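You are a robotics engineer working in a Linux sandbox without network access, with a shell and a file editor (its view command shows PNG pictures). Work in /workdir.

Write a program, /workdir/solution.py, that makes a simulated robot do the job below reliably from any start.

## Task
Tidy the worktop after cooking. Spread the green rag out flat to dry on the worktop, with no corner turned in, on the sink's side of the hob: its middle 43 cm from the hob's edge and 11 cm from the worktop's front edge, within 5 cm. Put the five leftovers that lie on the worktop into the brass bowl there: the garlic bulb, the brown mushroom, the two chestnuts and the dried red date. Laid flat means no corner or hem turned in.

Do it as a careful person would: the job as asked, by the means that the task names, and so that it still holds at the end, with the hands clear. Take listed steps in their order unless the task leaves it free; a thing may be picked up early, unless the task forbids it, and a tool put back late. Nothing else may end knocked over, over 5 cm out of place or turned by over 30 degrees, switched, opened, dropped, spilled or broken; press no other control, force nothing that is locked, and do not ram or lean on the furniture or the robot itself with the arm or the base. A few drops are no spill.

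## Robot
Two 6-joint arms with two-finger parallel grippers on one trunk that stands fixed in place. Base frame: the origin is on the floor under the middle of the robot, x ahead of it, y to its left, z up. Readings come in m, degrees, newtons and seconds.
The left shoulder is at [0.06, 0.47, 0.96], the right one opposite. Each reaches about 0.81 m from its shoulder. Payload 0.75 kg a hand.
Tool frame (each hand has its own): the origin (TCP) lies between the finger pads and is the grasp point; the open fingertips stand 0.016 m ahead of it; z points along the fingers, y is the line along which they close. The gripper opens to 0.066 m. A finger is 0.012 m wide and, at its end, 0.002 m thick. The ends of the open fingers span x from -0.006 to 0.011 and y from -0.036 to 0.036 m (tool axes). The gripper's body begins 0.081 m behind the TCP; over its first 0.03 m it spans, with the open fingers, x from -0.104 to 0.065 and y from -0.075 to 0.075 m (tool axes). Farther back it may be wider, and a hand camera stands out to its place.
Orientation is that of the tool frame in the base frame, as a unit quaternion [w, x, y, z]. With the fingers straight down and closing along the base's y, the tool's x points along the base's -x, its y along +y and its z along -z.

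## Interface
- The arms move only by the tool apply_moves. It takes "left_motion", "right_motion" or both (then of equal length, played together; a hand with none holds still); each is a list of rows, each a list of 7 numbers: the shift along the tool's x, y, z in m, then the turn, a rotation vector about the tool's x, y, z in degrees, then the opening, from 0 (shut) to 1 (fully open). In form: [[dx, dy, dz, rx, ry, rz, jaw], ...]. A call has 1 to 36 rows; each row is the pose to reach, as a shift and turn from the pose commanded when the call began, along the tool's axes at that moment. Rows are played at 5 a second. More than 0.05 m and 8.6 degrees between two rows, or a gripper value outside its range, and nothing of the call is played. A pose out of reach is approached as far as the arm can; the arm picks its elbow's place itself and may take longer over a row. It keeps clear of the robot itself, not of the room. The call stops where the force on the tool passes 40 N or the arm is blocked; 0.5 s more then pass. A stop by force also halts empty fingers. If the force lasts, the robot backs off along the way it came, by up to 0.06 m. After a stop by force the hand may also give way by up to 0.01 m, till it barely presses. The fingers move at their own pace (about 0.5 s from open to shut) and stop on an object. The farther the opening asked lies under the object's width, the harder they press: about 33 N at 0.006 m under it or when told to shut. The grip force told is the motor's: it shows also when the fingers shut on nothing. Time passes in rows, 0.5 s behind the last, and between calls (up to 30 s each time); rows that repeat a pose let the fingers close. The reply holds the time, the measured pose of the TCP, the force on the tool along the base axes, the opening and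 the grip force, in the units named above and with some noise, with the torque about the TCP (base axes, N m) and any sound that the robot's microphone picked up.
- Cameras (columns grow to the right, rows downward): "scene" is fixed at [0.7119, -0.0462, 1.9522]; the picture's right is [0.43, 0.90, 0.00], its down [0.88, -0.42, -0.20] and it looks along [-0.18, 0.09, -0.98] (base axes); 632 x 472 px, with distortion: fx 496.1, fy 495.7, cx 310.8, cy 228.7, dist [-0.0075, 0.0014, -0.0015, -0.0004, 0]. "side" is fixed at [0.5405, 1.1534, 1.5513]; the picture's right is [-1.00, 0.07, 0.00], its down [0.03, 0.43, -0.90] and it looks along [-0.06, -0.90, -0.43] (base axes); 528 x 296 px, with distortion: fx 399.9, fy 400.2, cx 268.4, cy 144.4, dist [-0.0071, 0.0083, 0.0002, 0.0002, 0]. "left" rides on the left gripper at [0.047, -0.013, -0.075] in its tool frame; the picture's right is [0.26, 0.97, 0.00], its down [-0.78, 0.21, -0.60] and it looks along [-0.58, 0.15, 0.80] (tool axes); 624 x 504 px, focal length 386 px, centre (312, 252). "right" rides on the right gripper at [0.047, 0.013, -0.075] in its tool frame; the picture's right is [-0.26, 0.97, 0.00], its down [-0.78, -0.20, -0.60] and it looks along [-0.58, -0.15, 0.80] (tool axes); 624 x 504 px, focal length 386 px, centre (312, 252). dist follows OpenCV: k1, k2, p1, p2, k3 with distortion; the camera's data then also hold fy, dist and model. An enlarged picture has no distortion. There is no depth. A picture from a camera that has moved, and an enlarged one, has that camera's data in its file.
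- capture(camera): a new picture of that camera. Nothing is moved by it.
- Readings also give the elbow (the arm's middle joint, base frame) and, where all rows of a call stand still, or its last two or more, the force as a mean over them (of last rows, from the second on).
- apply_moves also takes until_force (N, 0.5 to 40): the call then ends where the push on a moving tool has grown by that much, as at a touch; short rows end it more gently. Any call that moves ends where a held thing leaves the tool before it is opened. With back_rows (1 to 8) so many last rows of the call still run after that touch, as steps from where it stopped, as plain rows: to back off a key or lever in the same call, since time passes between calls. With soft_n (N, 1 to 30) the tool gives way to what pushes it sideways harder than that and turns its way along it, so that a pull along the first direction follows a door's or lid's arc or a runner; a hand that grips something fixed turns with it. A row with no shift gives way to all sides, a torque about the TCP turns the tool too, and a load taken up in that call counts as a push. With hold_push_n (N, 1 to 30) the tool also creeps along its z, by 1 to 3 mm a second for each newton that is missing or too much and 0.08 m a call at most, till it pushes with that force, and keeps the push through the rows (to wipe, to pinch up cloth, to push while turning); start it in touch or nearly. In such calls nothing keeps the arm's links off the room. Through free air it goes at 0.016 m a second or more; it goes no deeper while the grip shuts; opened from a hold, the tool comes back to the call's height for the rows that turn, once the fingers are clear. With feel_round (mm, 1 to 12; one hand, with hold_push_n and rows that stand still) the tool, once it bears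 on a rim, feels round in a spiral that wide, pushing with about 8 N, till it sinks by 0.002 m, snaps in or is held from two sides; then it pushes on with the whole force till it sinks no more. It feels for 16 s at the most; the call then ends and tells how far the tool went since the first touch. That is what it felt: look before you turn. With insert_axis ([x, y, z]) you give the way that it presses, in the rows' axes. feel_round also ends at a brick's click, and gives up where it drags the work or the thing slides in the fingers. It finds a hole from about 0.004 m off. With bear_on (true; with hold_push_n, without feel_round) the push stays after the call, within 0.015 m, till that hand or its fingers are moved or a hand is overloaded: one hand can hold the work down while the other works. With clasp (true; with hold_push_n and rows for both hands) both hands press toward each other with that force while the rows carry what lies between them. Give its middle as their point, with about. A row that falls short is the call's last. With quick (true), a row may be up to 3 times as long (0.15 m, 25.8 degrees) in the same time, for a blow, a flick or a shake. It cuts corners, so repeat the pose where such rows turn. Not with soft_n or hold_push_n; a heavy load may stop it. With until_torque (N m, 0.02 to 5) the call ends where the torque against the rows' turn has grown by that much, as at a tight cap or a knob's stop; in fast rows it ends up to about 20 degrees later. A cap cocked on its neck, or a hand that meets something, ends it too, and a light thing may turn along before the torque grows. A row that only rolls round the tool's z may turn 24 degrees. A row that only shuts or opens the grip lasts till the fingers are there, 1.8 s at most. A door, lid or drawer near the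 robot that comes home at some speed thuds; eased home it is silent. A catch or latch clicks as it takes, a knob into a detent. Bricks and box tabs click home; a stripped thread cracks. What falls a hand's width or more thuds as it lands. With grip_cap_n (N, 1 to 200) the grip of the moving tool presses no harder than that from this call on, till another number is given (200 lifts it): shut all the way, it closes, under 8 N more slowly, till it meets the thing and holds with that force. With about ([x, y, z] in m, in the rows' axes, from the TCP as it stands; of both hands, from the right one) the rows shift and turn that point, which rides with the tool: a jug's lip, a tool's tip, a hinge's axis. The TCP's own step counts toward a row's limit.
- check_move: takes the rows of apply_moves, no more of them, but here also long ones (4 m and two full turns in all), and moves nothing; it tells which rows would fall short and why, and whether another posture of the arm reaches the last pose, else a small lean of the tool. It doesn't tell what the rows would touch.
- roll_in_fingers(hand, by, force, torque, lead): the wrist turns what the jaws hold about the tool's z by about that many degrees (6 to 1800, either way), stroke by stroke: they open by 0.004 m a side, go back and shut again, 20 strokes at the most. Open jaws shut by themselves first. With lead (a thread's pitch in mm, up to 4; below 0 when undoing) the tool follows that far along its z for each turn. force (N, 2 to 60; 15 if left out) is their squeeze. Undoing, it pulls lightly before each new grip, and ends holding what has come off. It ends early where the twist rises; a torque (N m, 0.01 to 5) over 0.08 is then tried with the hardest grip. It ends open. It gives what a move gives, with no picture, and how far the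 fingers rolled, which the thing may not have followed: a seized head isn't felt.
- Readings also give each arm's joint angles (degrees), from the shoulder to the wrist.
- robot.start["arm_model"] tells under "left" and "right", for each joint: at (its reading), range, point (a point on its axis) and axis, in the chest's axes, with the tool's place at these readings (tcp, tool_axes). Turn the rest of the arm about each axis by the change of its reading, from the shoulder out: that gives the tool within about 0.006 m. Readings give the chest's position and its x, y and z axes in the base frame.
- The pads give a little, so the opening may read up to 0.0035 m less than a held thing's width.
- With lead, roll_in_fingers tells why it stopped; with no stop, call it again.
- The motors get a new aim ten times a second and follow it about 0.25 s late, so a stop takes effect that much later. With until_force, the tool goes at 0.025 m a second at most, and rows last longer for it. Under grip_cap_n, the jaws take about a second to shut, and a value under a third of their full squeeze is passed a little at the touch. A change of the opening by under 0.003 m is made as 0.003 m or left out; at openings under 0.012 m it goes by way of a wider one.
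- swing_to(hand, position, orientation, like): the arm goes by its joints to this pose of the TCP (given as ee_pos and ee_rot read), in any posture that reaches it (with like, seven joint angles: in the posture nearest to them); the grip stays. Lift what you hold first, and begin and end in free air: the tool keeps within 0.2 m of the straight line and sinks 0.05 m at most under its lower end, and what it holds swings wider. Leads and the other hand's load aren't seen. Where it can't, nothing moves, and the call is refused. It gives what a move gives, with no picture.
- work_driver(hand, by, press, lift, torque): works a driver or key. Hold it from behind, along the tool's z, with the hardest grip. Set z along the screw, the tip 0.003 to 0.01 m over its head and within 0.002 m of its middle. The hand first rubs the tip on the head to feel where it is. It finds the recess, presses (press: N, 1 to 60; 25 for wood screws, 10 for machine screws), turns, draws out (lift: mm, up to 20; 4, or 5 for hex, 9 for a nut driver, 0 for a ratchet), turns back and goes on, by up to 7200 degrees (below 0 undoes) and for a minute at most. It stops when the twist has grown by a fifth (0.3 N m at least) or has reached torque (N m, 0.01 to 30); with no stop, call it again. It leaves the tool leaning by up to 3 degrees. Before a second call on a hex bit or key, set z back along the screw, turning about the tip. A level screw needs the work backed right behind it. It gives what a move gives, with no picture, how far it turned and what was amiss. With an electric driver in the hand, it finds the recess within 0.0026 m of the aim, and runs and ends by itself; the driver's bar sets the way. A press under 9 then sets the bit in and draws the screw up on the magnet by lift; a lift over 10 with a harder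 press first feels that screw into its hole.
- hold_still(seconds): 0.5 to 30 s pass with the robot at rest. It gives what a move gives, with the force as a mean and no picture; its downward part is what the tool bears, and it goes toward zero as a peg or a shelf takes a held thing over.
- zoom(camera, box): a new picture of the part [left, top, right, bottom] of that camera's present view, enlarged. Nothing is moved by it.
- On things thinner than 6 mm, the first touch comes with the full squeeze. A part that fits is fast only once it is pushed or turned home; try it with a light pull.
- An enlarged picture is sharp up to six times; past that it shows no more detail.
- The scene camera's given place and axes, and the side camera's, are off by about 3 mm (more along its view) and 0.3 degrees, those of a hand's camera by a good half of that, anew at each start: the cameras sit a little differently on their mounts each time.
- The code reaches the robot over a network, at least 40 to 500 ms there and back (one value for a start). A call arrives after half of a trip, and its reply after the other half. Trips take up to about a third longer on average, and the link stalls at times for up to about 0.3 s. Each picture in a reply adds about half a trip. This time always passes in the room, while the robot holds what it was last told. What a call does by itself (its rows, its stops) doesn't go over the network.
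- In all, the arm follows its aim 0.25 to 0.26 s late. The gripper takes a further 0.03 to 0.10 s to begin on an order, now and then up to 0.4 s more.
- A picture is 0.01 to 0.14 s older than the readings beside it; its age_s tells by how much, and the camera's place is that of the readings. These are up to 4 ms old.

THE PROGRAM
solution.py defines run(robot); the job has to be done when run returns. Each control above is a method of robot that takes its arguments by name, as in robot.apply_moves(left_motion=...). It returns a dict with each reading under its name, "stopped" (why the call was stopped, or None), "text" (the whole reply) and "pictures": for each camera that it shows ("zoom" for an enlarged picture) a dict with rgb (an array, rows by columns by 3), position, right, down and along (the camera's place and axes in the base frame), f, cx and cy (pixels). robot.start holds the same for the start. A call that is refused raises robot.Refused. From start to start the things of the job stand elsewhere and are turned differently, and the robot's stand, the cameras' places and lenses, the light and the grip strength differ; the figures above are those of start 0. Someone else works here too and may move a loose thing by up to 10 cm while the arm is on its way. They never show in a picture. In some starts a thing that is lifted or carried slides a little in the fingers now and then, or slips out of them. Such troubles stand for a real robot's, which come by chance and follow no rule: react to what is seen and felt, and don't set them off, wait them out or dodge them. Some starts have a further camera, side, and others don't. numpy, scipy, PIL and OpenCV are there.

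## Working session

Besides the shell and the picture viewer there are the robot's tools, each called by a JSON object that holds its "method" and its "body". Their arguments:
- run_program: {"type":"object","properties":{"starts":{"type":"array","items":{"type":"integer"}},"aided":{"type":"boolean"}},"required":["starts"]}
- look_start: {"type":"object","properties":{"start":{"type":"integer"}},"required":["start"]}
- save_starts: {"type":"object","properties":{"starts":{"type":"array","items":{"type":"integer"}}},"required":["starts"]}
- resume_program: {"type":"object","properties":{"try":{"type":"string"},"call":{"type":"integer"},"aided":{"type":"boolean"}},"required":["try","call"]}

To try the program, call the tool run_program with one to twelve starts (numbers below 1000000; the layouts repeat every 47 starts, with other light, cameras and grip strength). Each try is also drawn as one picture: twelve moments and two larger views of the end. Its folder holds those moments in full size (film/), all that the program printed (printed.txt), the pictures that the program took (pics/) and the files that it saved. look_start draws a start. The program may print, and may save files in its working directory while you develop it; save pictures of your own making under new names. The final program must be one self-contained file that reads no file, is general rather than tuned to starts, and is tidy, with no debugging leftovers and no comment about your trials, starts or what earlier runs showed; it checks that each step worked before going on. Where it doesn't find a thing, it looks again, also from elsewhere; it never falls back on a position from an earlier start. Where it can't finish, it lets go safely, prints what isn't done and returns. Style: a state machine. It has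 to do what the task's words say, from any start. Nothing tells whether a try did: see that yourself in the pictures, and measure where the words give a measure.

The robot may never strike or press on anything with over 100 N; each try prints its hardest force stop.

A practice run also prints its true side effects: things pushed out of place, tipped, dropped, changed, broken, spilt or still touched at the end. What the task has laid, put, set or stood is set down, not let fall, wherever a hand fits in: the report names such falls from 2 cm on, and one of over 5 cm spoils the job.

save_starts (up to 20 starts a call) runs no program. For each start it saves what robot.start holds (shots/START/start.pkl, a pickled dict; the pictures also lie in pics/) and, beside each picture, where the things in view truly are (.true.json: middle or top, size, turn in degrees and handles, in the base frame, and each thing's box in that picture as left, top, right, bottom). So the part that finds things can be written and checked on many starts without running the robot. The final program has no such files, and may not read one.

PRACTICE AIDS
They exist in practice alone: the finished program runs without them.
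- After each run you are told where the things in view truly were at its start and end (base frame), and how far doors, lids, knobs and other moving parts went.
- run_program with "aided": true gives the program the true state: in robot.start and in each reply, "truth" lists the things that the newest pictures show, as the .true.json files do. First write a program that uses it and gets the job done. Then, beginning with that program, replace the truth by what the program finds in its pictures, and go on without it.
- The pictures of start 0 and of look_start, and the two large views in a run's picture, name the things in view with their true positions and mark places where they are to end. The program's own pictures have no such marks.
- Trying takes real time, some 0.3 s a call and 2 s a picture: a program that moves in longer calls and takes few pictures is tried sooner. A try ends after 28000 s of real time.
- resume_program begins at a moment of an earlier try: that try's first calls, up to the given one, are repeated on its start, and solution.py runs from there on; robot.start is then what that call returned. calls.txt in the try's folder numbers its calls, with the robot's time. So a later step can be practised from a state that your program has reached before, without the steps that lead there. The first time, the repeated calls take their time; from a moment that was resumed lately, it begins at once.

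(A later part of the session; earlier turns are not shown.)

```bash
cd /workdir && wc -l src/*.py && cat src/e_plan.py
```

```text
  190 src/a_geometry.py
  287 src/b_sight.py
   79 src/c_speckles.py
  223 src/d_arm.py
  313 src/e_plan.py
  252 src/f_job.py
   50 src/z_debug.py
 1394 total

# ---------------------------------------------------------------- choosing poses

FINGER = ([-0.016, 0.000, 0.025, 0.048],        # at these distances behind the TCP:
          [-0.002, -0.009, -0.020, -0.029],     # a finger's least x,
          [0.008, 0.013, 0.021, 0.028],         # its greatest x
          [0.002, 0.010, 0.022, 0.028])         # and its thickness
TIP = np.array([0.008, 0.0, 0.016])             # the fingertips' lower edge when the tool leans
HAND_BODY = np.vstack([np.transpose(combinations(*spans)) for spans in (
    ([-0.028, 0.0, 0.03], np.linspace(-0.075, 0.075, 15), [-0.065]),        # rail
    ([0.045, 0.068], np.linspace(-0.027, 0.027, 6), [-0.066, -0.095]),      # camera
    ([-0.104, -0.07], [-0.03, 0.0, 0.03], [-0.081]),                        # bracket
    ([0.045], [-0.03, -0.01, 0.01, 0.03], [-0.11, -0.13]))])                # wrist
MARGINS = {0.003: np.inf, 0.006: 1.2, 0.010: 0.4}   # what it costs to come closer than this to a thing
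TILTS = np.arange(0, 65, 4)
DELAYS = {DATE: 0, CHESTNUT: 1, MUSHROOM: 6, GARLIC: 14}    # big things had better go into the bowl last


def hand_points(opening):
    """Points on the outside of a gripper, in its tool frame."""
    points = []
    for back in np.linspace(-0.016, 0.056, 11):
        low, high, thickness = (np.interp(back, FINGER[0], values) for values in FINGER[1:])
        outside = opening / 2 + thickness
        points += [(x, side * y, -back) for side in (-1, 1)
                   for x, y in ((low, outside), ((low + high) / 2, outside), (high, outside),
                                (low, opening / 2), (high, opening / 2))]
    return np.vstack([points, HAND_BODY])


def cheapest(costs, count=1):
    """The indices of the lowest finite costs."""
    order = np.argsort(costs)[:count]
    return order[np.isfinite(costs[order])]


class Relief:
    """How high things stand over each place of the worktop."""

    def __init__(self, scene, without=()):
        sheet = self.sheet = scene.sheet
        # Unknown things may stand on whatever isn't bare worktop, such as the hob.
        heights = np.where(depths(~scene.bare & scene.on_top) * sheet.cell > 0.06, 0.2, 0.0)
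        heights = np.maximum(heights, HOB_HEIGHT * (scene.on_top & (scene.worktop.measured(sheet.xy)[..., 1] < 0.002)))
        radii = sheet.distances(scene.bowl.centre)
        heights[radii < BOWL.outer] = np.interp(radii[radii < BOWL.outer], *BOWL_INSIDE)
        heap = tuple(sheet.index(scene.heap).T)
        heights[heap] = np.maximum(heights[heap], HEAP_TOP)
        for thing in scene.things + scene.gathered:
            if thing is not scene.bowl and thing not in without:
                kind, depth = thing.kind, depths(sheet.filled(thing.outline))
                dome = np.sqrt(1 - (1 - depth / max(depth.max(), 1)) ** 2)
                heights = np.maximum(heights, (thing.base + kind.waist + dome * (kind.height - kind.waist)) * (depth > 0))
                if kind in (MUSHROOM, GARLIC):
                    stalk = sheet.distances(thing.centre) < 0.01
                    heights[stalk] = np.maximum(heights[stalk], thing.base + (STEM_TOP if kind is MUSHROOM else 0.048))
        self.grids = {0: np.float32(heights)}

    def grid(self, margin):
        if margin not in self.grids:
            heights = self.grids[0]
            things = np.float32((heights + margin) * (heights > RAG.height + 0.001))
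            self.grids[margin] = np.maximum(heights, cv2.dilate(things, disc(round(margin / self.sheet.cell))))
        return self.grids[margin]

    def lifts(self, places, axes, points, margins):
        """For each margin, how far each pose must be raised for these points of the tool to be clear."""
        world = places[:, None] + points @ np.swapaxes(axes, 1, 2)
        floors = self.sheet.read(np.dstack([self.grid(margin) for margin in margins]), world[..., :2])
        return (TOP + floors - world[..., 2:]).max(axis=1).T

    def crowding(self, places, axes, points):
        """The cost of how close these poses bring the points to anything."""
        short = self.lifts(places, axes, points, MARGINS) > 0.0001
        return sum(np.where(too_close, cost, 0) for too_close, cost in zip(short, MARGINS.values()))

    def route(self, poses, points, height):
        """The way through these poses, raised where it must be to keep the points high and clear."""
        legs, way = [], [0.0]
        for start, goal in zip(poses, poses[1:]):
            span = max(length((goal[0] - start[0])[:2]), 0.1 * length(rotation_vector(goal[1] @ start[1].T)))
            parts = np.linspace(0, 1, int(span / 0.006) + 2)
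            legs.append(between(start, goal, parts))
            way += list(way[-1] + span * parts)
        (places, axes), way = map(np.concatenate, zip(*legs)), np.array(way[1:])
        lowest = (points @ np.swapaxes(axes, 1, 2))[..., 2].min(axis=1)
        least = np.max([places[:, 2], places[:, 2] + self.lifts(places, axes, points, [0.012])[0], TOP + height - lowest], axis=0)
        least = np.max(least - 1.5 * np.abs(way - way[:, None]), axis=1)
        places[:, 2] = np.minimum(np.maximum.accumulate(least), np.maximum.accumulate(least[::-1])[::-1])
        return list(zip(places, axes))


@dataclass
class Grasp:
    arm: Arm
    thing: Thing
    pose: tuple
    yaw: float
    tilt: float
    width: float
    opening: float
    cost: float

    def in_tool(self, points):
        return (points - self.pose[0]) @ self.pose[1]

    def load(self):
        """The corners of a box round the held thing, where it is now."""
        kind, (place, axes) = self.thing.kind, self.arm.pose
        middle = place + axes @ self.in_tool(above(self.thing.centre, self.thing.base + kind.height / 2))
        return middle + np.transpose(combinations(*[[-kind.outer, kind.outer]] * 3))

    @property
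    def loosened(self):
        return min(self.width + 0.011, FULL_OPENING)


@dataclass
class Transfer:
    """A grasp and the pose in which to let go, in the bowl or on the worktop."""
    grasp: Grasp
    release: tuple
    into_bowl: bool
    cost: float


@dataclass
class Slide:
    """The poses between which two fingertips, pressed on the rag, move it."""
    arm: Arm
    start: tuple
    end: tuple
    laid: Thing


class Planner:
    """Searches the poses that an arm reaches for those that keep best clear of everything."""

    PRESS_OPENING = 0.05

    def __init__(self, scene, arms, failures):
        self.scene, self.arms, self.failures = scene, arms, failures
        self.bowl_arm = min(arms, key=lambda arm: arm.distance(scene.bowl.centre))

    @staticmethod
    def strain(arm, places, axes, tilts):
        """The cost of a stretched arm and of a leaning or twisted tool."""
        stretch, bend = arm.posture(places, axes)
        twist = (bearing(axes[..., 1]) - 90 - arm.bearing(places) + 180) % 360 - 180
        cost = ((np.maximum(stretch - 0.555, 0) / 0.019) ** 2 + (twist / 120) ** 2
                + (tilts / 38) ** 2 + np.maximum(tilts - 48, 0) / 10)
        return np.where((stretch < MOST_STRETCH) & (bend > 20), cost, np.inf)

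    def grasps(self, arm, thing, relief):
        """The best grasp of a thing for each tilt of the tool, cheapest first."""
        if thing.stem is None:
            outline, waist, floor = traced(thing.outline, 60), thing.base + thing.kind.waist, thing.base + 0.002
        else:
            outline, waist, floor = circle(thing.stem, STEM_RADIUS), STEM_TOP - 0.008, MUSHROOM.height + 0.003
        centre = centroid(outline)
        yaws, tilts = combinations(arm.bearing(centre) + np.arange(-102, 103, 6), TILTS)
        forward, sideways = heading(yaws), heading(yaws + 90)
        ahead, aside = forward @ (outline - centre).T, sideways @ (outline - centre).T
        widths = np.ptp(aside, axis=1)
        # The pads meet the outline at its outermost points, which should face each other.
        first, second = (np.average(ahead, axis=1, weights=np.exp(side * aside / 0.0008)) for side in (1, -1))
        xy = (centre + forward * np.clip((first + second) / 2, -0.004, 0.004)[:, None]
              + sideways * (aside.max(axis=1) - widths / 2)[:, None])
        axes = tool_axes(yaws, tilts)
        floor = np.maximum(floor, relief.sheet.read(relief.grid(0), circle(centre, 0.004)).max() + 0.001)
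        depth = np.maximum(TIP[2] - (waist - floor - 0.006 * -axes[:, 2, 0]) / -axes[:, 2, 2], 0)
        places = above(xy, waist) - 0.002 * axes[..., 0] - depth[:, None] * axes[..., 2]
        base_cost = (self.strain(arm, places, axes, tilts) + ((first - second) / (0.3 * widths)) ** 2
                     + (widths - widths.min()) / 0.012)
        for failed in self.failures:
            if failed.thing.kind is thing.kind and length(failed.thing.centre - thing.centre) < 0.012:
                base_cost += 1.5 + 3 * (failed.arm is arm) * (heading(failed.yaw) @ forward.T > 0.95)
        found = []
        for room in (0.012, 0.009, 0.006):
            openings = np.minimum(np.round((widths + 2 * room) / 0.003) * 0.003, FULL_OPENING)
            costs = base_cost + (0.0055 / np.maximum((openings - widths) / 2, 1e-4)) ** 3
            for opening in np.unique(openings):
                chosen = (openings == opening) & (costs < 12)
                costs[chosen] += relief.crowding(places[chosen], axes[chosen], hand_points(opening))
            found += [Grasp(arm, thing, (places[i], axes[i]), yaws[i], tilts[i], widths[i], openings[i], costs[i])
                      for i in np.flatnonzero(costs < 12)]
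        found.sort(key=lambda grasp: grasp.cost)
        return list({grasp.tilt: grasp for grasp in found[::-1]}.values())

    def releases(self, grasp, spots, height, tilts, relief):
        """The best pose to let go at each spot, reached from this height, and its cost, which grows with the fall."""
        spot, turns, tilts = combinations(np.arange(len(spots)), np.arange(-75, 76, 15), tilts)
        axes = tool_axes(grasp.arm.bearing(spots[spot]) + turns, tilts)
        thing = grasp.thing
        places = above(spots[spot], height) - axes @ grasp.in_tool(above(thing.centre, thing.base + thing.kind.waist))
        costs = self.strain(grasp.arm, places, axes, tilts) + ((tilts - grasp.tilt) / 40) ** 2
        ok = np.isfinite(costs)
        resting, load_clear = relief.lifts(places[ok], axes[ok], grasp.in_tool(thing.underside()), [0, 0.003])
        hand = hand_points(grasp.loosened)
        lift = np.maximum(np.maximum(load_clear, resting + 0.001), relief.lifts(places[ok], axes[ok], hand, [0.004])[0])
        places[ok, 2] += lift
        fall = np.where(lift - resting < 0.035, lift - resting, np.inf)
        costs[ok] += ((fall / 0.012) ** 2 + (height + resting - thing.kind.waist) / 0.012
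                      + relief.crowding(places[ok], axes[ok], hand) / 2)
        best = np.argmin(costs.reshape(len(spots), -1), axis=1) + np.arange(len(spots)) * (len(spot) // len(spots))
        return costs[best], list(zip(places[best], axes[best]))

    def into_bowl(self, arm, thing, relief):
        grasps = self.grasps(arm, thing, relief)
        if not grasps:
            return None
        grasp = min(grasps, key=lambda grasp: grasp.cost)
        spots = np.vstack([circle(self.scene.bowl.centre, radius, count)
                           for radius, count in ((0, 1), (0.012, 6), (0.022, 10), (0.032, 14))
                           if radius + thing.kind.outer < BOWL.outer - 0.005])
        costs, poses = self.releases(grasp, spots, 0.06, TILTS[::2], relief)
        for best in cheapest(costs):
            return Transfer(grasp, poses[best], True, grasp.cost + costs[best])

    def onto_worktop(self, arm, thing, relief, taken):
        """Sets a thing down off the taken cells, where the arm nearest to the bowl gets at it best."""
        scene, sheet = self.scene, self.scene.sheet
        spots = scene.worktop.place(*combinations(np.arange(0.032, 0.25, 0.008), np.arange(0.05, 0.7, 0.008)))
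        room = depths((scene.bare | ~scene.on_top) & (relief.grid(0) == 0) & ~taken) * sheet.cell
        spots = spots[(sheet.read(room, spots) > thing.kind.outer + 0.001) & (arm.distance(spots) < 0.735)
                      & (length(spots - thing.centre) > 0.02)]
        far = np.clip(self.bowl_arm.distance(spots) - 0.58, 0, 0.19) / 0.07
        guesses = far ** 2 + length(spots - scene.bowl.centre) / 0.2 + 0.04 / (scene.worktop.measured(spots)[:, 0] + 0.01)
        order = np.argsort(guesses)
        likely = np.r_[order[:40], order[40:600:8]]
        spots, guesses = spots[likely], guesses[likely]
        options = {}
        for grasp in self.grasps(arm, thing, relief) if len(spots) else []:
            costs, poses = self.releases(grasp, spots, 0.025, [grasp.tilt], relief)
            for spot in np.flatnonzero(costs < 6):
                option = Transfer(grasp, poses[spot], False, grasp.cost + costs[spot] + guesses[spot])
                options[spot] = min(option, options.get(spot, option), key=lambda option: option.cost)
        shortlist = sorted(options, key=lambda spot: options[spot].cost)[:16]
        for spot in shortlist:
            option = options[spot]
            turn = bearing(option.release[1][:, 1]) - 90 - option.grasp.yaw
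            onward = self.grasps(self.bowl_arm, thing.moved(spots[spot], turn), relief)
            option.cost += min([grasp.cost for grasp in onward] + [10]) - guesses[spot] / 2
        return min((options[spot] for spot in shortlist), key=lambda option: option.cost, default=None)

    def next_transfer(self):
        """The next step toward getting a thing into the bowl: straight there, or to a better place first."""
        def score(option):
            return option.cost + DELAYS[option.grasp.thing.kind] + 3 * (not option.into_bowl)

        best = None
        for thing in sorted(self.scene.loose, key=lambda thing: DELAYS[thing.kind]):
            if best and score(best) < DELAYS[thing.kind] + 2:
                break
            relief = Relief(self.scene, without=[thing])
            options = [self.into_bowl(arm, thing, relief) for arm in self.arms]
            if all(option is None or option.cost > 6 for option in options):
                options += [self.onto_worktop(arm, thing, relief, np.zeros_like(self.scene.bare)) for arm in self.arms]
            DEBUG("  options", thing.kind.name, [o and (o.grasp.arm.hand[0], o.into_bowl, round(float(o.grasp.cost), 1), round(float(o.cost), 1)) for o in options])
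            best = min(filter(None, [best, *options]), key=score, default=None)
        return best

    def set_aside(self, thing, taken):
        relief = Relief(self.scene, without=[thing])
        options = [self.onto_worktop(arm, thing, relief, taken) for arm in self.arms]
        return min(filter(None, options), key=lambda option: option.cost, default=None)

    def swept(self, laid):
        """The cells that the rag passes on its way to lie like this."""
        return grown(self.scene.sheet.filled(hull(np.vstack([self.scene.rag.outline, laid.outline]))), 6)

    def in_the_way(self, laid):
        swept = self.swept(laid)
        return [thing for thing in self.scene.loose if self.scene.sheet.read(swept, traced(thing.outline, 24)).any()]

    def next_slide(self):
        """How to slide the rag to its place, or as near to it as the bowl and the arms' reach allow."""
        scene, rag = self.scene, self.scene.rag
        skew = (bearing(scene.worktop.along) - bearing(sides(rag.outline)[1]) + 90) % 180 - 90
        shifts = np.transpose(combinations([-0.01, 0, 0.012, 0.024], [-0.012, 0, 0.012, 0.024]))
        for shift in sorted(shifts, key=length):
            turn = np.clip(skew, -20, 20)
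            laid = rag.moved(scene.worktop.place(*(shift + [RAG_FROM_FRONT, RAG_FROM_HOB])), turn)
            if scene.sheet.distances(scene.bowl.centre)[self.swept(laid)].min() < 0.05:
                continue
            relief = Relief(scene, without=[rag, *self.in_the_way(laid)])
            options = [option for arm in self.arms for option in self.presses(arm, laid, turn, relief)]
            if options:
                return min(options, key=lambda option: option[0])[1]

    def presses(self, arm, laid, turn, relief):
        """The cost of an arm's best way to slide the rag, and that way; pressing ahead of the middle is best."""
        rag = self.scene.rag
        way = bearing(laid.centre - rag.centre)
        ahead, aside, yaws, tilts = combinations(np.arange(0, 0.051, 0.01), np.arange(-0.02, 0.021, 0.01),
                                                 arm.bearing(laid.centre) - turn + np.arange(-30, 31, 10), TILTS[2:])
        offsets = np.outer(ahead, heading(way)) + np.outer(aside, heading(way + 90))
        inset = depths(self.scene.sheet.filled(rag.outline)) * self.scene.sheet.cell
        costs = ((0.035 - ahead) / 0.025) ** 2 + (aside / 0.02) ** 2
        for side in (-1, 1):
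            fingers = rag.centre + offsets + side * self.PRESS_OPENING / 2 * heading(yaws + 90)
            costs[self.scene.sheet.read(inset, fingers) < 0.014] = np.inf
        poses = []
        for part in np.linspace(0, 1, 9):
            axes = tool_axes(yaws + part * turn, tilts)
            xy = rag.centre + part * (laid.centre - rag.centre) + offsets @ heading([part * turn, part * turn + 90])
            poses.append((above(xy, RAG.height) - axes @ TIP, axes))
        costs += np.max([self.strain(arm, *pose, tilts) for pose in poses], axis=0)
        ok = np.isfinite(costs)
        hand = hand_points(self.PRESS_OPENING)
        costs[ok] += np.max([relief.crowding(places[ok] - 0.002 * UP, axes[ok], hand) for places, axes in poses], axis=0)
        return [(costs[i], Slide(arm, *[(places[i], axes[i]) for places, axes in (poses[0], poses[-1])], laid))
                for i in cheapest(costs)]
```

```bash
cd /workdir && cat src/f_job.py && cat src/z_debug.py && cat mk.sh
```

```text
# ---------------------------------------------------------------- the job, state by state

def backed_off(pose, distance):
    """The pose drawn back along the way between straight up and the line of the fingers."""
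    way = UP - pose[1][:, 2]
    return pose[0] + distance * way / length(way), pose[1]


class Tidying:
    """A state machine: each state does one step, checks it and returns the next state."""

    MOST_STATES, MOST_STOPS, MOST_SLIDES = 170, 12, 6

    def __init__(self, robot):
        self.robot = robot
        self.arms = [Arm(robot, hand) for hand in HANDS]
        self.worktop = self.sheet = self.scene = self.speckles = self.slide = self.transfer = None
        self.delivered, self.slides = Counter(), 0
        self.failures, self.spotted, self.sought = [], [], []

    def run(self):
        state, stops = self.begin, 0
        for _ in range(self.MOST_STATES):
            DEBUG("STATE", state.__name__)
            try:
                state = state()
            except (Halted, self.robot.Refused) as stop:
                print(f"Stopped in {state.__name__}: {stop}")
                state, stops = self.recover, stops + 1
            if state is None or stops > self.MOST_STOPS:
                break
        if state is not None:
            self.break_off()
        undone = self.undone()
        print("Not done: " + "; ".join(undone) + "." if undone else "The rag is laid out and the leftovers are in the bowl.")

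    # States

    def begin(self):
        for arm in self.arms:
            self.arm = arm
            arm.rest()
        return self.find_worktop

    def find_worktop(self):
        for camera in ("scene", "scene", "side"):
            if camera in self.robot.start["pictures"]:
                try:
                    self.worktop = Worktop(self.robot.capture(camera=camera)["pictures"][camera])
                except NotSeen as unseen:
                    print(f"The {camera} camera doesn't show {unseen}.")
                    continue
                corners = self.worktop.area((-0.04, 0.33), (-0.08, 0.8))
                self.sheet = Sheet(corners.min(axis=0), corners.max(axis=0))
                return self.survey
        return None

    def survey(self):
        pictures = [self.robot.capture(camera="scene")["pictures"]["scene"]]
        for start in (-0.02, 0.23, 0.48):
            pixels = project(pictures[0], above(self.worktop.area((-0.025, 0.25), (start, start + 0.27)), 0))
            area = np.clip([pixels.min(axis=0), pixels.max(axis=0)], 0, pictures[0]["rgb"].shape[1::-1])
            pictures.append(self.robot.zoom(camera="scene", box=area.astype(int).ravel().tolist())["pictures"]["zoom"])
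        self.scene, self.speckles = Scene(self.worktop, self.sheet, pictures), SpeckleMap(self.sheet, pictures)
        self.spotted = [thing for thing in self.spotted if self.scene.adopt(thing)]
        SHOW(self.scene, pictures)
        # What lies on the worktop isn't in the bowl, whatever was let go there.
        self.delivered &= Counter({kind: kind.count for kind in LEFTOVERS}) - self.counted()
        for arm in self.arms:
            if arm.sighted_at is None:
                arm.look(self.speckles)
        return self.search if set(self.missing()) - set(self.sought) else self.decide

    def search(self):
        """Looks with the hands' cameras for what the scene camera doesn't show."""
        for from_hob in (0.08, 0.22, 0.36, 0.5, 0.64):
            lookout = above(self.worktop.place(-0.06, from_hob), 0.2), tool_axes(bearing(self.worktop.inward), 0)
            arm = min(self.arms, key=lambda arm: arm.distance(lookout[0]))
            if arm is not self.arm:
                self.arm.rest()
            self.arm = arm
            arm.move(lookout, pace=0.04, jaw=FULL_OPENING)
            picture = arm.look(self.speckles)
            for thing in Scene(self.worktop, self.sheet, [picture]).things:
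                if thing.kind in self.missing() and in_full_view(thing, picture) and self.scene.adopt(thing):
                    self.spotted.append(thing)
                    DEBUG("spotted", thing.kind.name, thing.centre.round(3), length(np.array(sides(thing.outline))).round(3))
            if not self.missing():
                break
        self.sought = self.missing()
        self.arm.rest()
        return self.survey

    def decide(self):
        if self.scene.bowl is None:
            return None
        planner = Planner(self.scene, self.arms, self.failures)
        self.slide = self.transfer = None
        if self.scene.rag and self.slides < self.MOST_SLIDES and self.rag_miss() > (0.015 if self.slides < 2 else 0.03):
            self.slide = planner.next_slide()
        if self.slide:
            in_the_way = planner.in_the_way(self.slide.laid)
            if not in_the_way:
                return self.slide_rag
            self.transfer = planner.set_aside(in_the_way[0], planner.swept(self.slide.laid))
        self.transfer = self.transfer or planner.next_transfer()
        return self.pick if self.transfer else None

    def slide_rag(self):
        """Presses two fingertips on the rag and draws it along; the next survey tells where it got to."""
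        slide, self.arm = self.slide, self.slide.arm
        DEBUG("PLAN slide", self.arm.hand, slide.start[0].round(3), slide.end[0].round(3), "tilt", np.degrees(np.arccos(-slide.end[1][2, 2])).round())
        # The soft arm presses by aiming under the rag, a little deeper at each further go.
        press = 0.009 + 0.001 * self.slides
        self.slides += 1
        if self.approach(self.scene.rag, slide.start, Planner.PRESS_OPENING):
            self.arm.move(slide.start, raised(slide.start, -press), pace=0.005, touching=True)
            DEBUG("press miss", ((self.arm.pose[0] - slide.start[0]) * 1000).round(1))
            self.arm.move(raised(slide.end, -press), pace=0.008, touching=True)
            DEBUG("slide miss", ((self.arm.pose[0] - slide.end[0]) * 1000).round(1))
        return self.withdraw

    def pick(self):
        grasp, self.arm = self.transfer.grasp, self.transfer.grasp.arm
        DEBUG("PLAN", grasp.thing.kind.name, self.arm.hand, "bowl" if self.transfer.into_bowl else "worktop", "at", grasp.pose[0].round(3), "yaw", round(grasp.yaw), "tilt", grasp.tilt, "width", round(grasp.width, 3), "open", round(grasp.opening, 3), "cost", round(grasp.cost, 1), round(self.transfer.cost, 1), "release", self.transfer.release[0].round(3), "tilt", np.degrees(np.arccos(-self.transfer.release[1][2, 2])).round())
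        self.failures.append(grasp)
        if not self.approach(grasp.thing, grasp.pose, grasp.opening):
            return self.withdraw
        if self.arm.settle(grasp.pose, 0.003) > 0.007:
            print(f"The fingers don't get down round the {grasp.thing.kind.name}.")
            return self.withdraw
        self.arm.grip(0.0, grip_cap_n=grasp.thing.kind.grip)
        if not self.arm.holds():
            print(f"The {grasp.thing.kind.name} isn't between the fingers.")
            return self.recover
        self.failures.pop()
        grasp.pose, grasp.width = self.arm.pose, self.arm.opening + 0.002
        return self.carry

    def carry(self):
        arm, grasp, release = self.arm, self.transfer.grasp, self.transfer.release
        points = np.vstack([hand_points(grasp.width), grasp.in_tool(grasp.thing.underside())])
        lowest = (release[0] + points @ release[1].T)[:, 2].min() - TOP
        goal = raised(release, max(0.012, (BOWL.height + 0.008 - lowest) * self.transfer.into_bowl))
        # The way leads in from the front edge at once, so that nothing is carried over the drop.
        (place,), (axes,) = between(arm.pose, release, [0.3])
        inward = max(0.0, (0.075 if self.transfer.into_bowl else 0.04) - self.worktop.measured(place[:2])[0])
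        via = arm.within_reach(above(place[:2] + inward * self.worktop.inward, 0.02), axes), axes
        relief = Relief(self.scene, without=[grasp.thing])
        arm.move(*relief.route([arm.pose, via, (above(goal[0][:2], 0.02), goal[1])], points, 0.012), goal, pace=0.02)
        return self.place if arm.holds() and length(arm.pose[0] - goal[0]) < 0.025 else self.recover

    def place(self):
        arm, transfer = self.arm, self.transfer
        picture = arm.look(self.speckles)
        if transfer.into_bowl and not still_there(self.scene.bowl, picture, transfer.grasp.load()):
            print("The bowl isn't where it was.")
            return self.recover
        arm.move(raised(transfer.release, 0.008), pace=0.01)
        if arm.settle(transfer.release, 0.006) > 0.02 or not arm.holds():
            return self.recover
        arm.grip(transfer.grasp.loosened)
        self.delivered[transfer.grasp.thing.kind] += transfer.into_bowl
        self.transfer = None
        return self.withdraw

    def recover(self):
        """After a step that failed: takes a held thing back to where it lay, or frees the hand."""
        transfer, self.transfer = self.transfer, None
        if transfer and self.arm.holds() and transfer.release is not transfer.grasp.pose:
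            self.failures.append(transfer.grasp)
            self.transfer = Transfer(transfer.grasp, transfer.grasp.pose, False, 0.0)
            return self.carry
        self.let_go()
        return self.withdraw

    def withdraw(self):
        self.park()
        return self.survey if self.worktop else self.begin

    # Steps that states share

    def approach(self, thing, pose, jaw):
        """Takes the hand close to a pose at a thing, unless its camera shows that the thing has gone."""
        if thing in self.spotted:
            self.spotted.remove(thing)
        lookout = backed_off(pose, 0.07)
        route = Relief(self.scene).route([self.arm.pose, lookout], hand_points(jaw), 0.02)
        self.arm.move(*route, lookout, pace=0.04, jaw=jaw)
        if not still_there(thing, self.arm.look(self.speckles)):
            print(f"The {thing.kind.name} isn't where it was.")
            return False
        self.arm.move(backed_off(pose, 0.03), backed_off(pose, 0.012), pace=0.012)
        return True

    def let_go(self):
        """Opens the hand, after lowering what it holds until that rests on something."""
        arm = self.arm
        place, axes = arm.pose
        if arm.holds() and self.worktop:
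            inward = max(0.0, 0.03 - self.worktop.measured(place[:2])[0])
            for height in np.arange(place[2] - TOP, 0.012, -0.006):
                goal = above(place[:2] + inward * self.worktop.inward, height)
                arm.move((goal, axes), pace=0.01, touching=True)
                if arm.pose[0][2] - goal[2] > 0.007:
                    break
        if arm.jaw == 0:
            arm.grip(min(arm.opening + 0.012, FULL_OPENING))

    def park(self):
        arm = self.arm
        place, axes = backed_off(arm.pose, 0.03)
        clear = arm.within_reach(above(place[:2], max(0.09, place[2] - TOP + 0.01)), axes), axes
        arm.move(raised(arm.pose, 0.008), (place, axes), clear, pace=0.015)
        arm.rest()

    def break_off(self):
        for step in (self.let_go, self.park):
            try:
                step()
            except (Halted, self.robot.Refused) as stop:
                print(f"Stopped in {step.__name__}: {stop}")

    # What is known

    def counted(self):
        return Counter(thing.kind for thing in self.scene.things)

    def missing(self):
        known = self.counted() + self.delivered
        return [kind for kind in (RAG, BOWL, *LEFTOVERS) if known[kind] < kind.count]

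    def rag_miss(self):
        return length(self.scene.rag.centre - self.worktop.place(RAG_FROM_FRONT, RAG_FROM_HOB))

    def undone(self):
        if self.scene is None:
            return ["nothing is tidied"]
        undone = [f"a {kind.name} can't be found" for kind in self.missing()]
        undone += [f"a {thing.kind.name} still lies on the worktop" for thing in self.scene.loose]
        if self.scene.rag and self.rag_miss() > 0.045:
            undone.append(f"the rag lies {100 * self.rag_miss():.0f} cm from its place")
        if self.scene.rag and not lies_flat(self.scene.rag):
            undone.append("the rag doesn't lie flat")
        return undone


def run(robot):
    Tidying(robot).run()


import pickle, os, traceback, time
np.set_printoptions(suppress=True, linewidth=220)
_LOG = []
def DEBUG(*a):
    if _LOG: print(*a, file=_LOG[0], flush=True)
    elif os.environ.get("DBG"): print(*a)
def draw(sc, pics, tag):
    im = np.clip(mosaic(sc.sheet, pics) * 200, 0, 255).astype(np.uint8)[:, :, ::-1].copy()
    def poly(o, c, h):
        o = o + (o - sc.eye[:2]) * h / (sc.eye[2] - TOP - h)
        cv2.polylines(im, [sc.sheet.index(o)[:, ::-1].astype(np.int32)], True, c, 1)
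    for t in [sc.bowl, sc.rag] + sc.loose + sc.gathered:
        if t is not None:
            poly(t.outline, {'date': (255, 255, 0), 'chestnut': (0, 255, 255), 'mushroom': (255, 0, 0), 'garlic': (0, 0, 255)}.get(t.kind.name, (0, 255, 0)), t.base + t.kind.waist)
            if t.stem is not None: poly(circle(t.stem, .006), (0, 0, 255), STEM_TOP + t.base)
    poly(circle(sc.worktop.place(.11, .43), .004), (255, 0, 255), 0)
    im = im[::-1, ::-1][70:].copy(); cv2.putText(im, str(tag), (5, 25), 0, 0.9, (0, 0, 255), 2); return im
_N = [0]
def SHOW(sc, pics):
    if _LOG:
        cv2.imwrite(f"survey{_N[0]:02d}.jpg", draw(sc, pics, _N[0])); _N[0] += 1
        DEBUG("SURVEY", _N[0] - 1, "rag", sc.rag and (sc.worktop.measured(sc.rag.centre).round(3), length(np.array(sides(sc.rag.outline))).round(3)), "bowl", sc.bowl and sc.bowl.centre.round(3), [(t.kind.name, *t.centre.round(3).tolist()) for t in sc.loose], "in:", [t.kind.name for t in sc.gathered])
class Rec:
    def __init__(s, robot):
        s.t0 = time.time(); s._r = robot; s.start = robot.start; s.Refused = robot.Refused; s.log = [("start", {}, robot.start)]
    def __getattr__(s, n):
        f = getattr(s._r, n)
        def g(**k):
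            if len(s.log) > 700 or time.time() - s.t0 > 1500: raise SystemError("watchdog")
            r = f(**k); q = dict(r)
            q["pictures"] = {c: dict(p, rgb=cv2.imencode(".webp", p["rgb"], [cv2.IMWRITE_WEBP_QUALITY, 101])[1] if False else None) for c, p in r.get("pictures", {}).items()}
            s.log.append((n, k, q)); DEBUG(f"  [{len(s.log) - 1} {n}]") if n != "apply_moves" and n != "zoom" else None
            if n == "capture" and k["camera"] == "scene" and "truth" in r:
                DEBUG("TRUTH", [(t["name"].split()[-1], *t["centre"], t.get("tilt", t.get("lies_open"))) for t in r["truth"] if "centre" in t])
            return r
        return g
if "run" in globals():
    _run = run
    def run(robot):
        _LOG.append(open("debug.txt", "w")); rec = Rec(robot)
        try:
            import signal
            def boom(*a): raise SystemError("alarm")
            signal.signal(signal.SIGALRM, boom); signal.alarm(1600)
        except Exception as e: DEBUG("no alarm", e)
        try: _run(rec)
        except Exception: DEBUG(traceback.format_exc()); raise
        finally: pickle.dump(rec.log, open("log.pkl", "wb"))
#!/bin/bash
# development build: the library parts, the debugging helpers and one experiment
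cd /workdir; cat $(ls src/[a-y]_*.py) src/z_debug.py "$@" > solution.py; python3 -m py_compile solution.py
```

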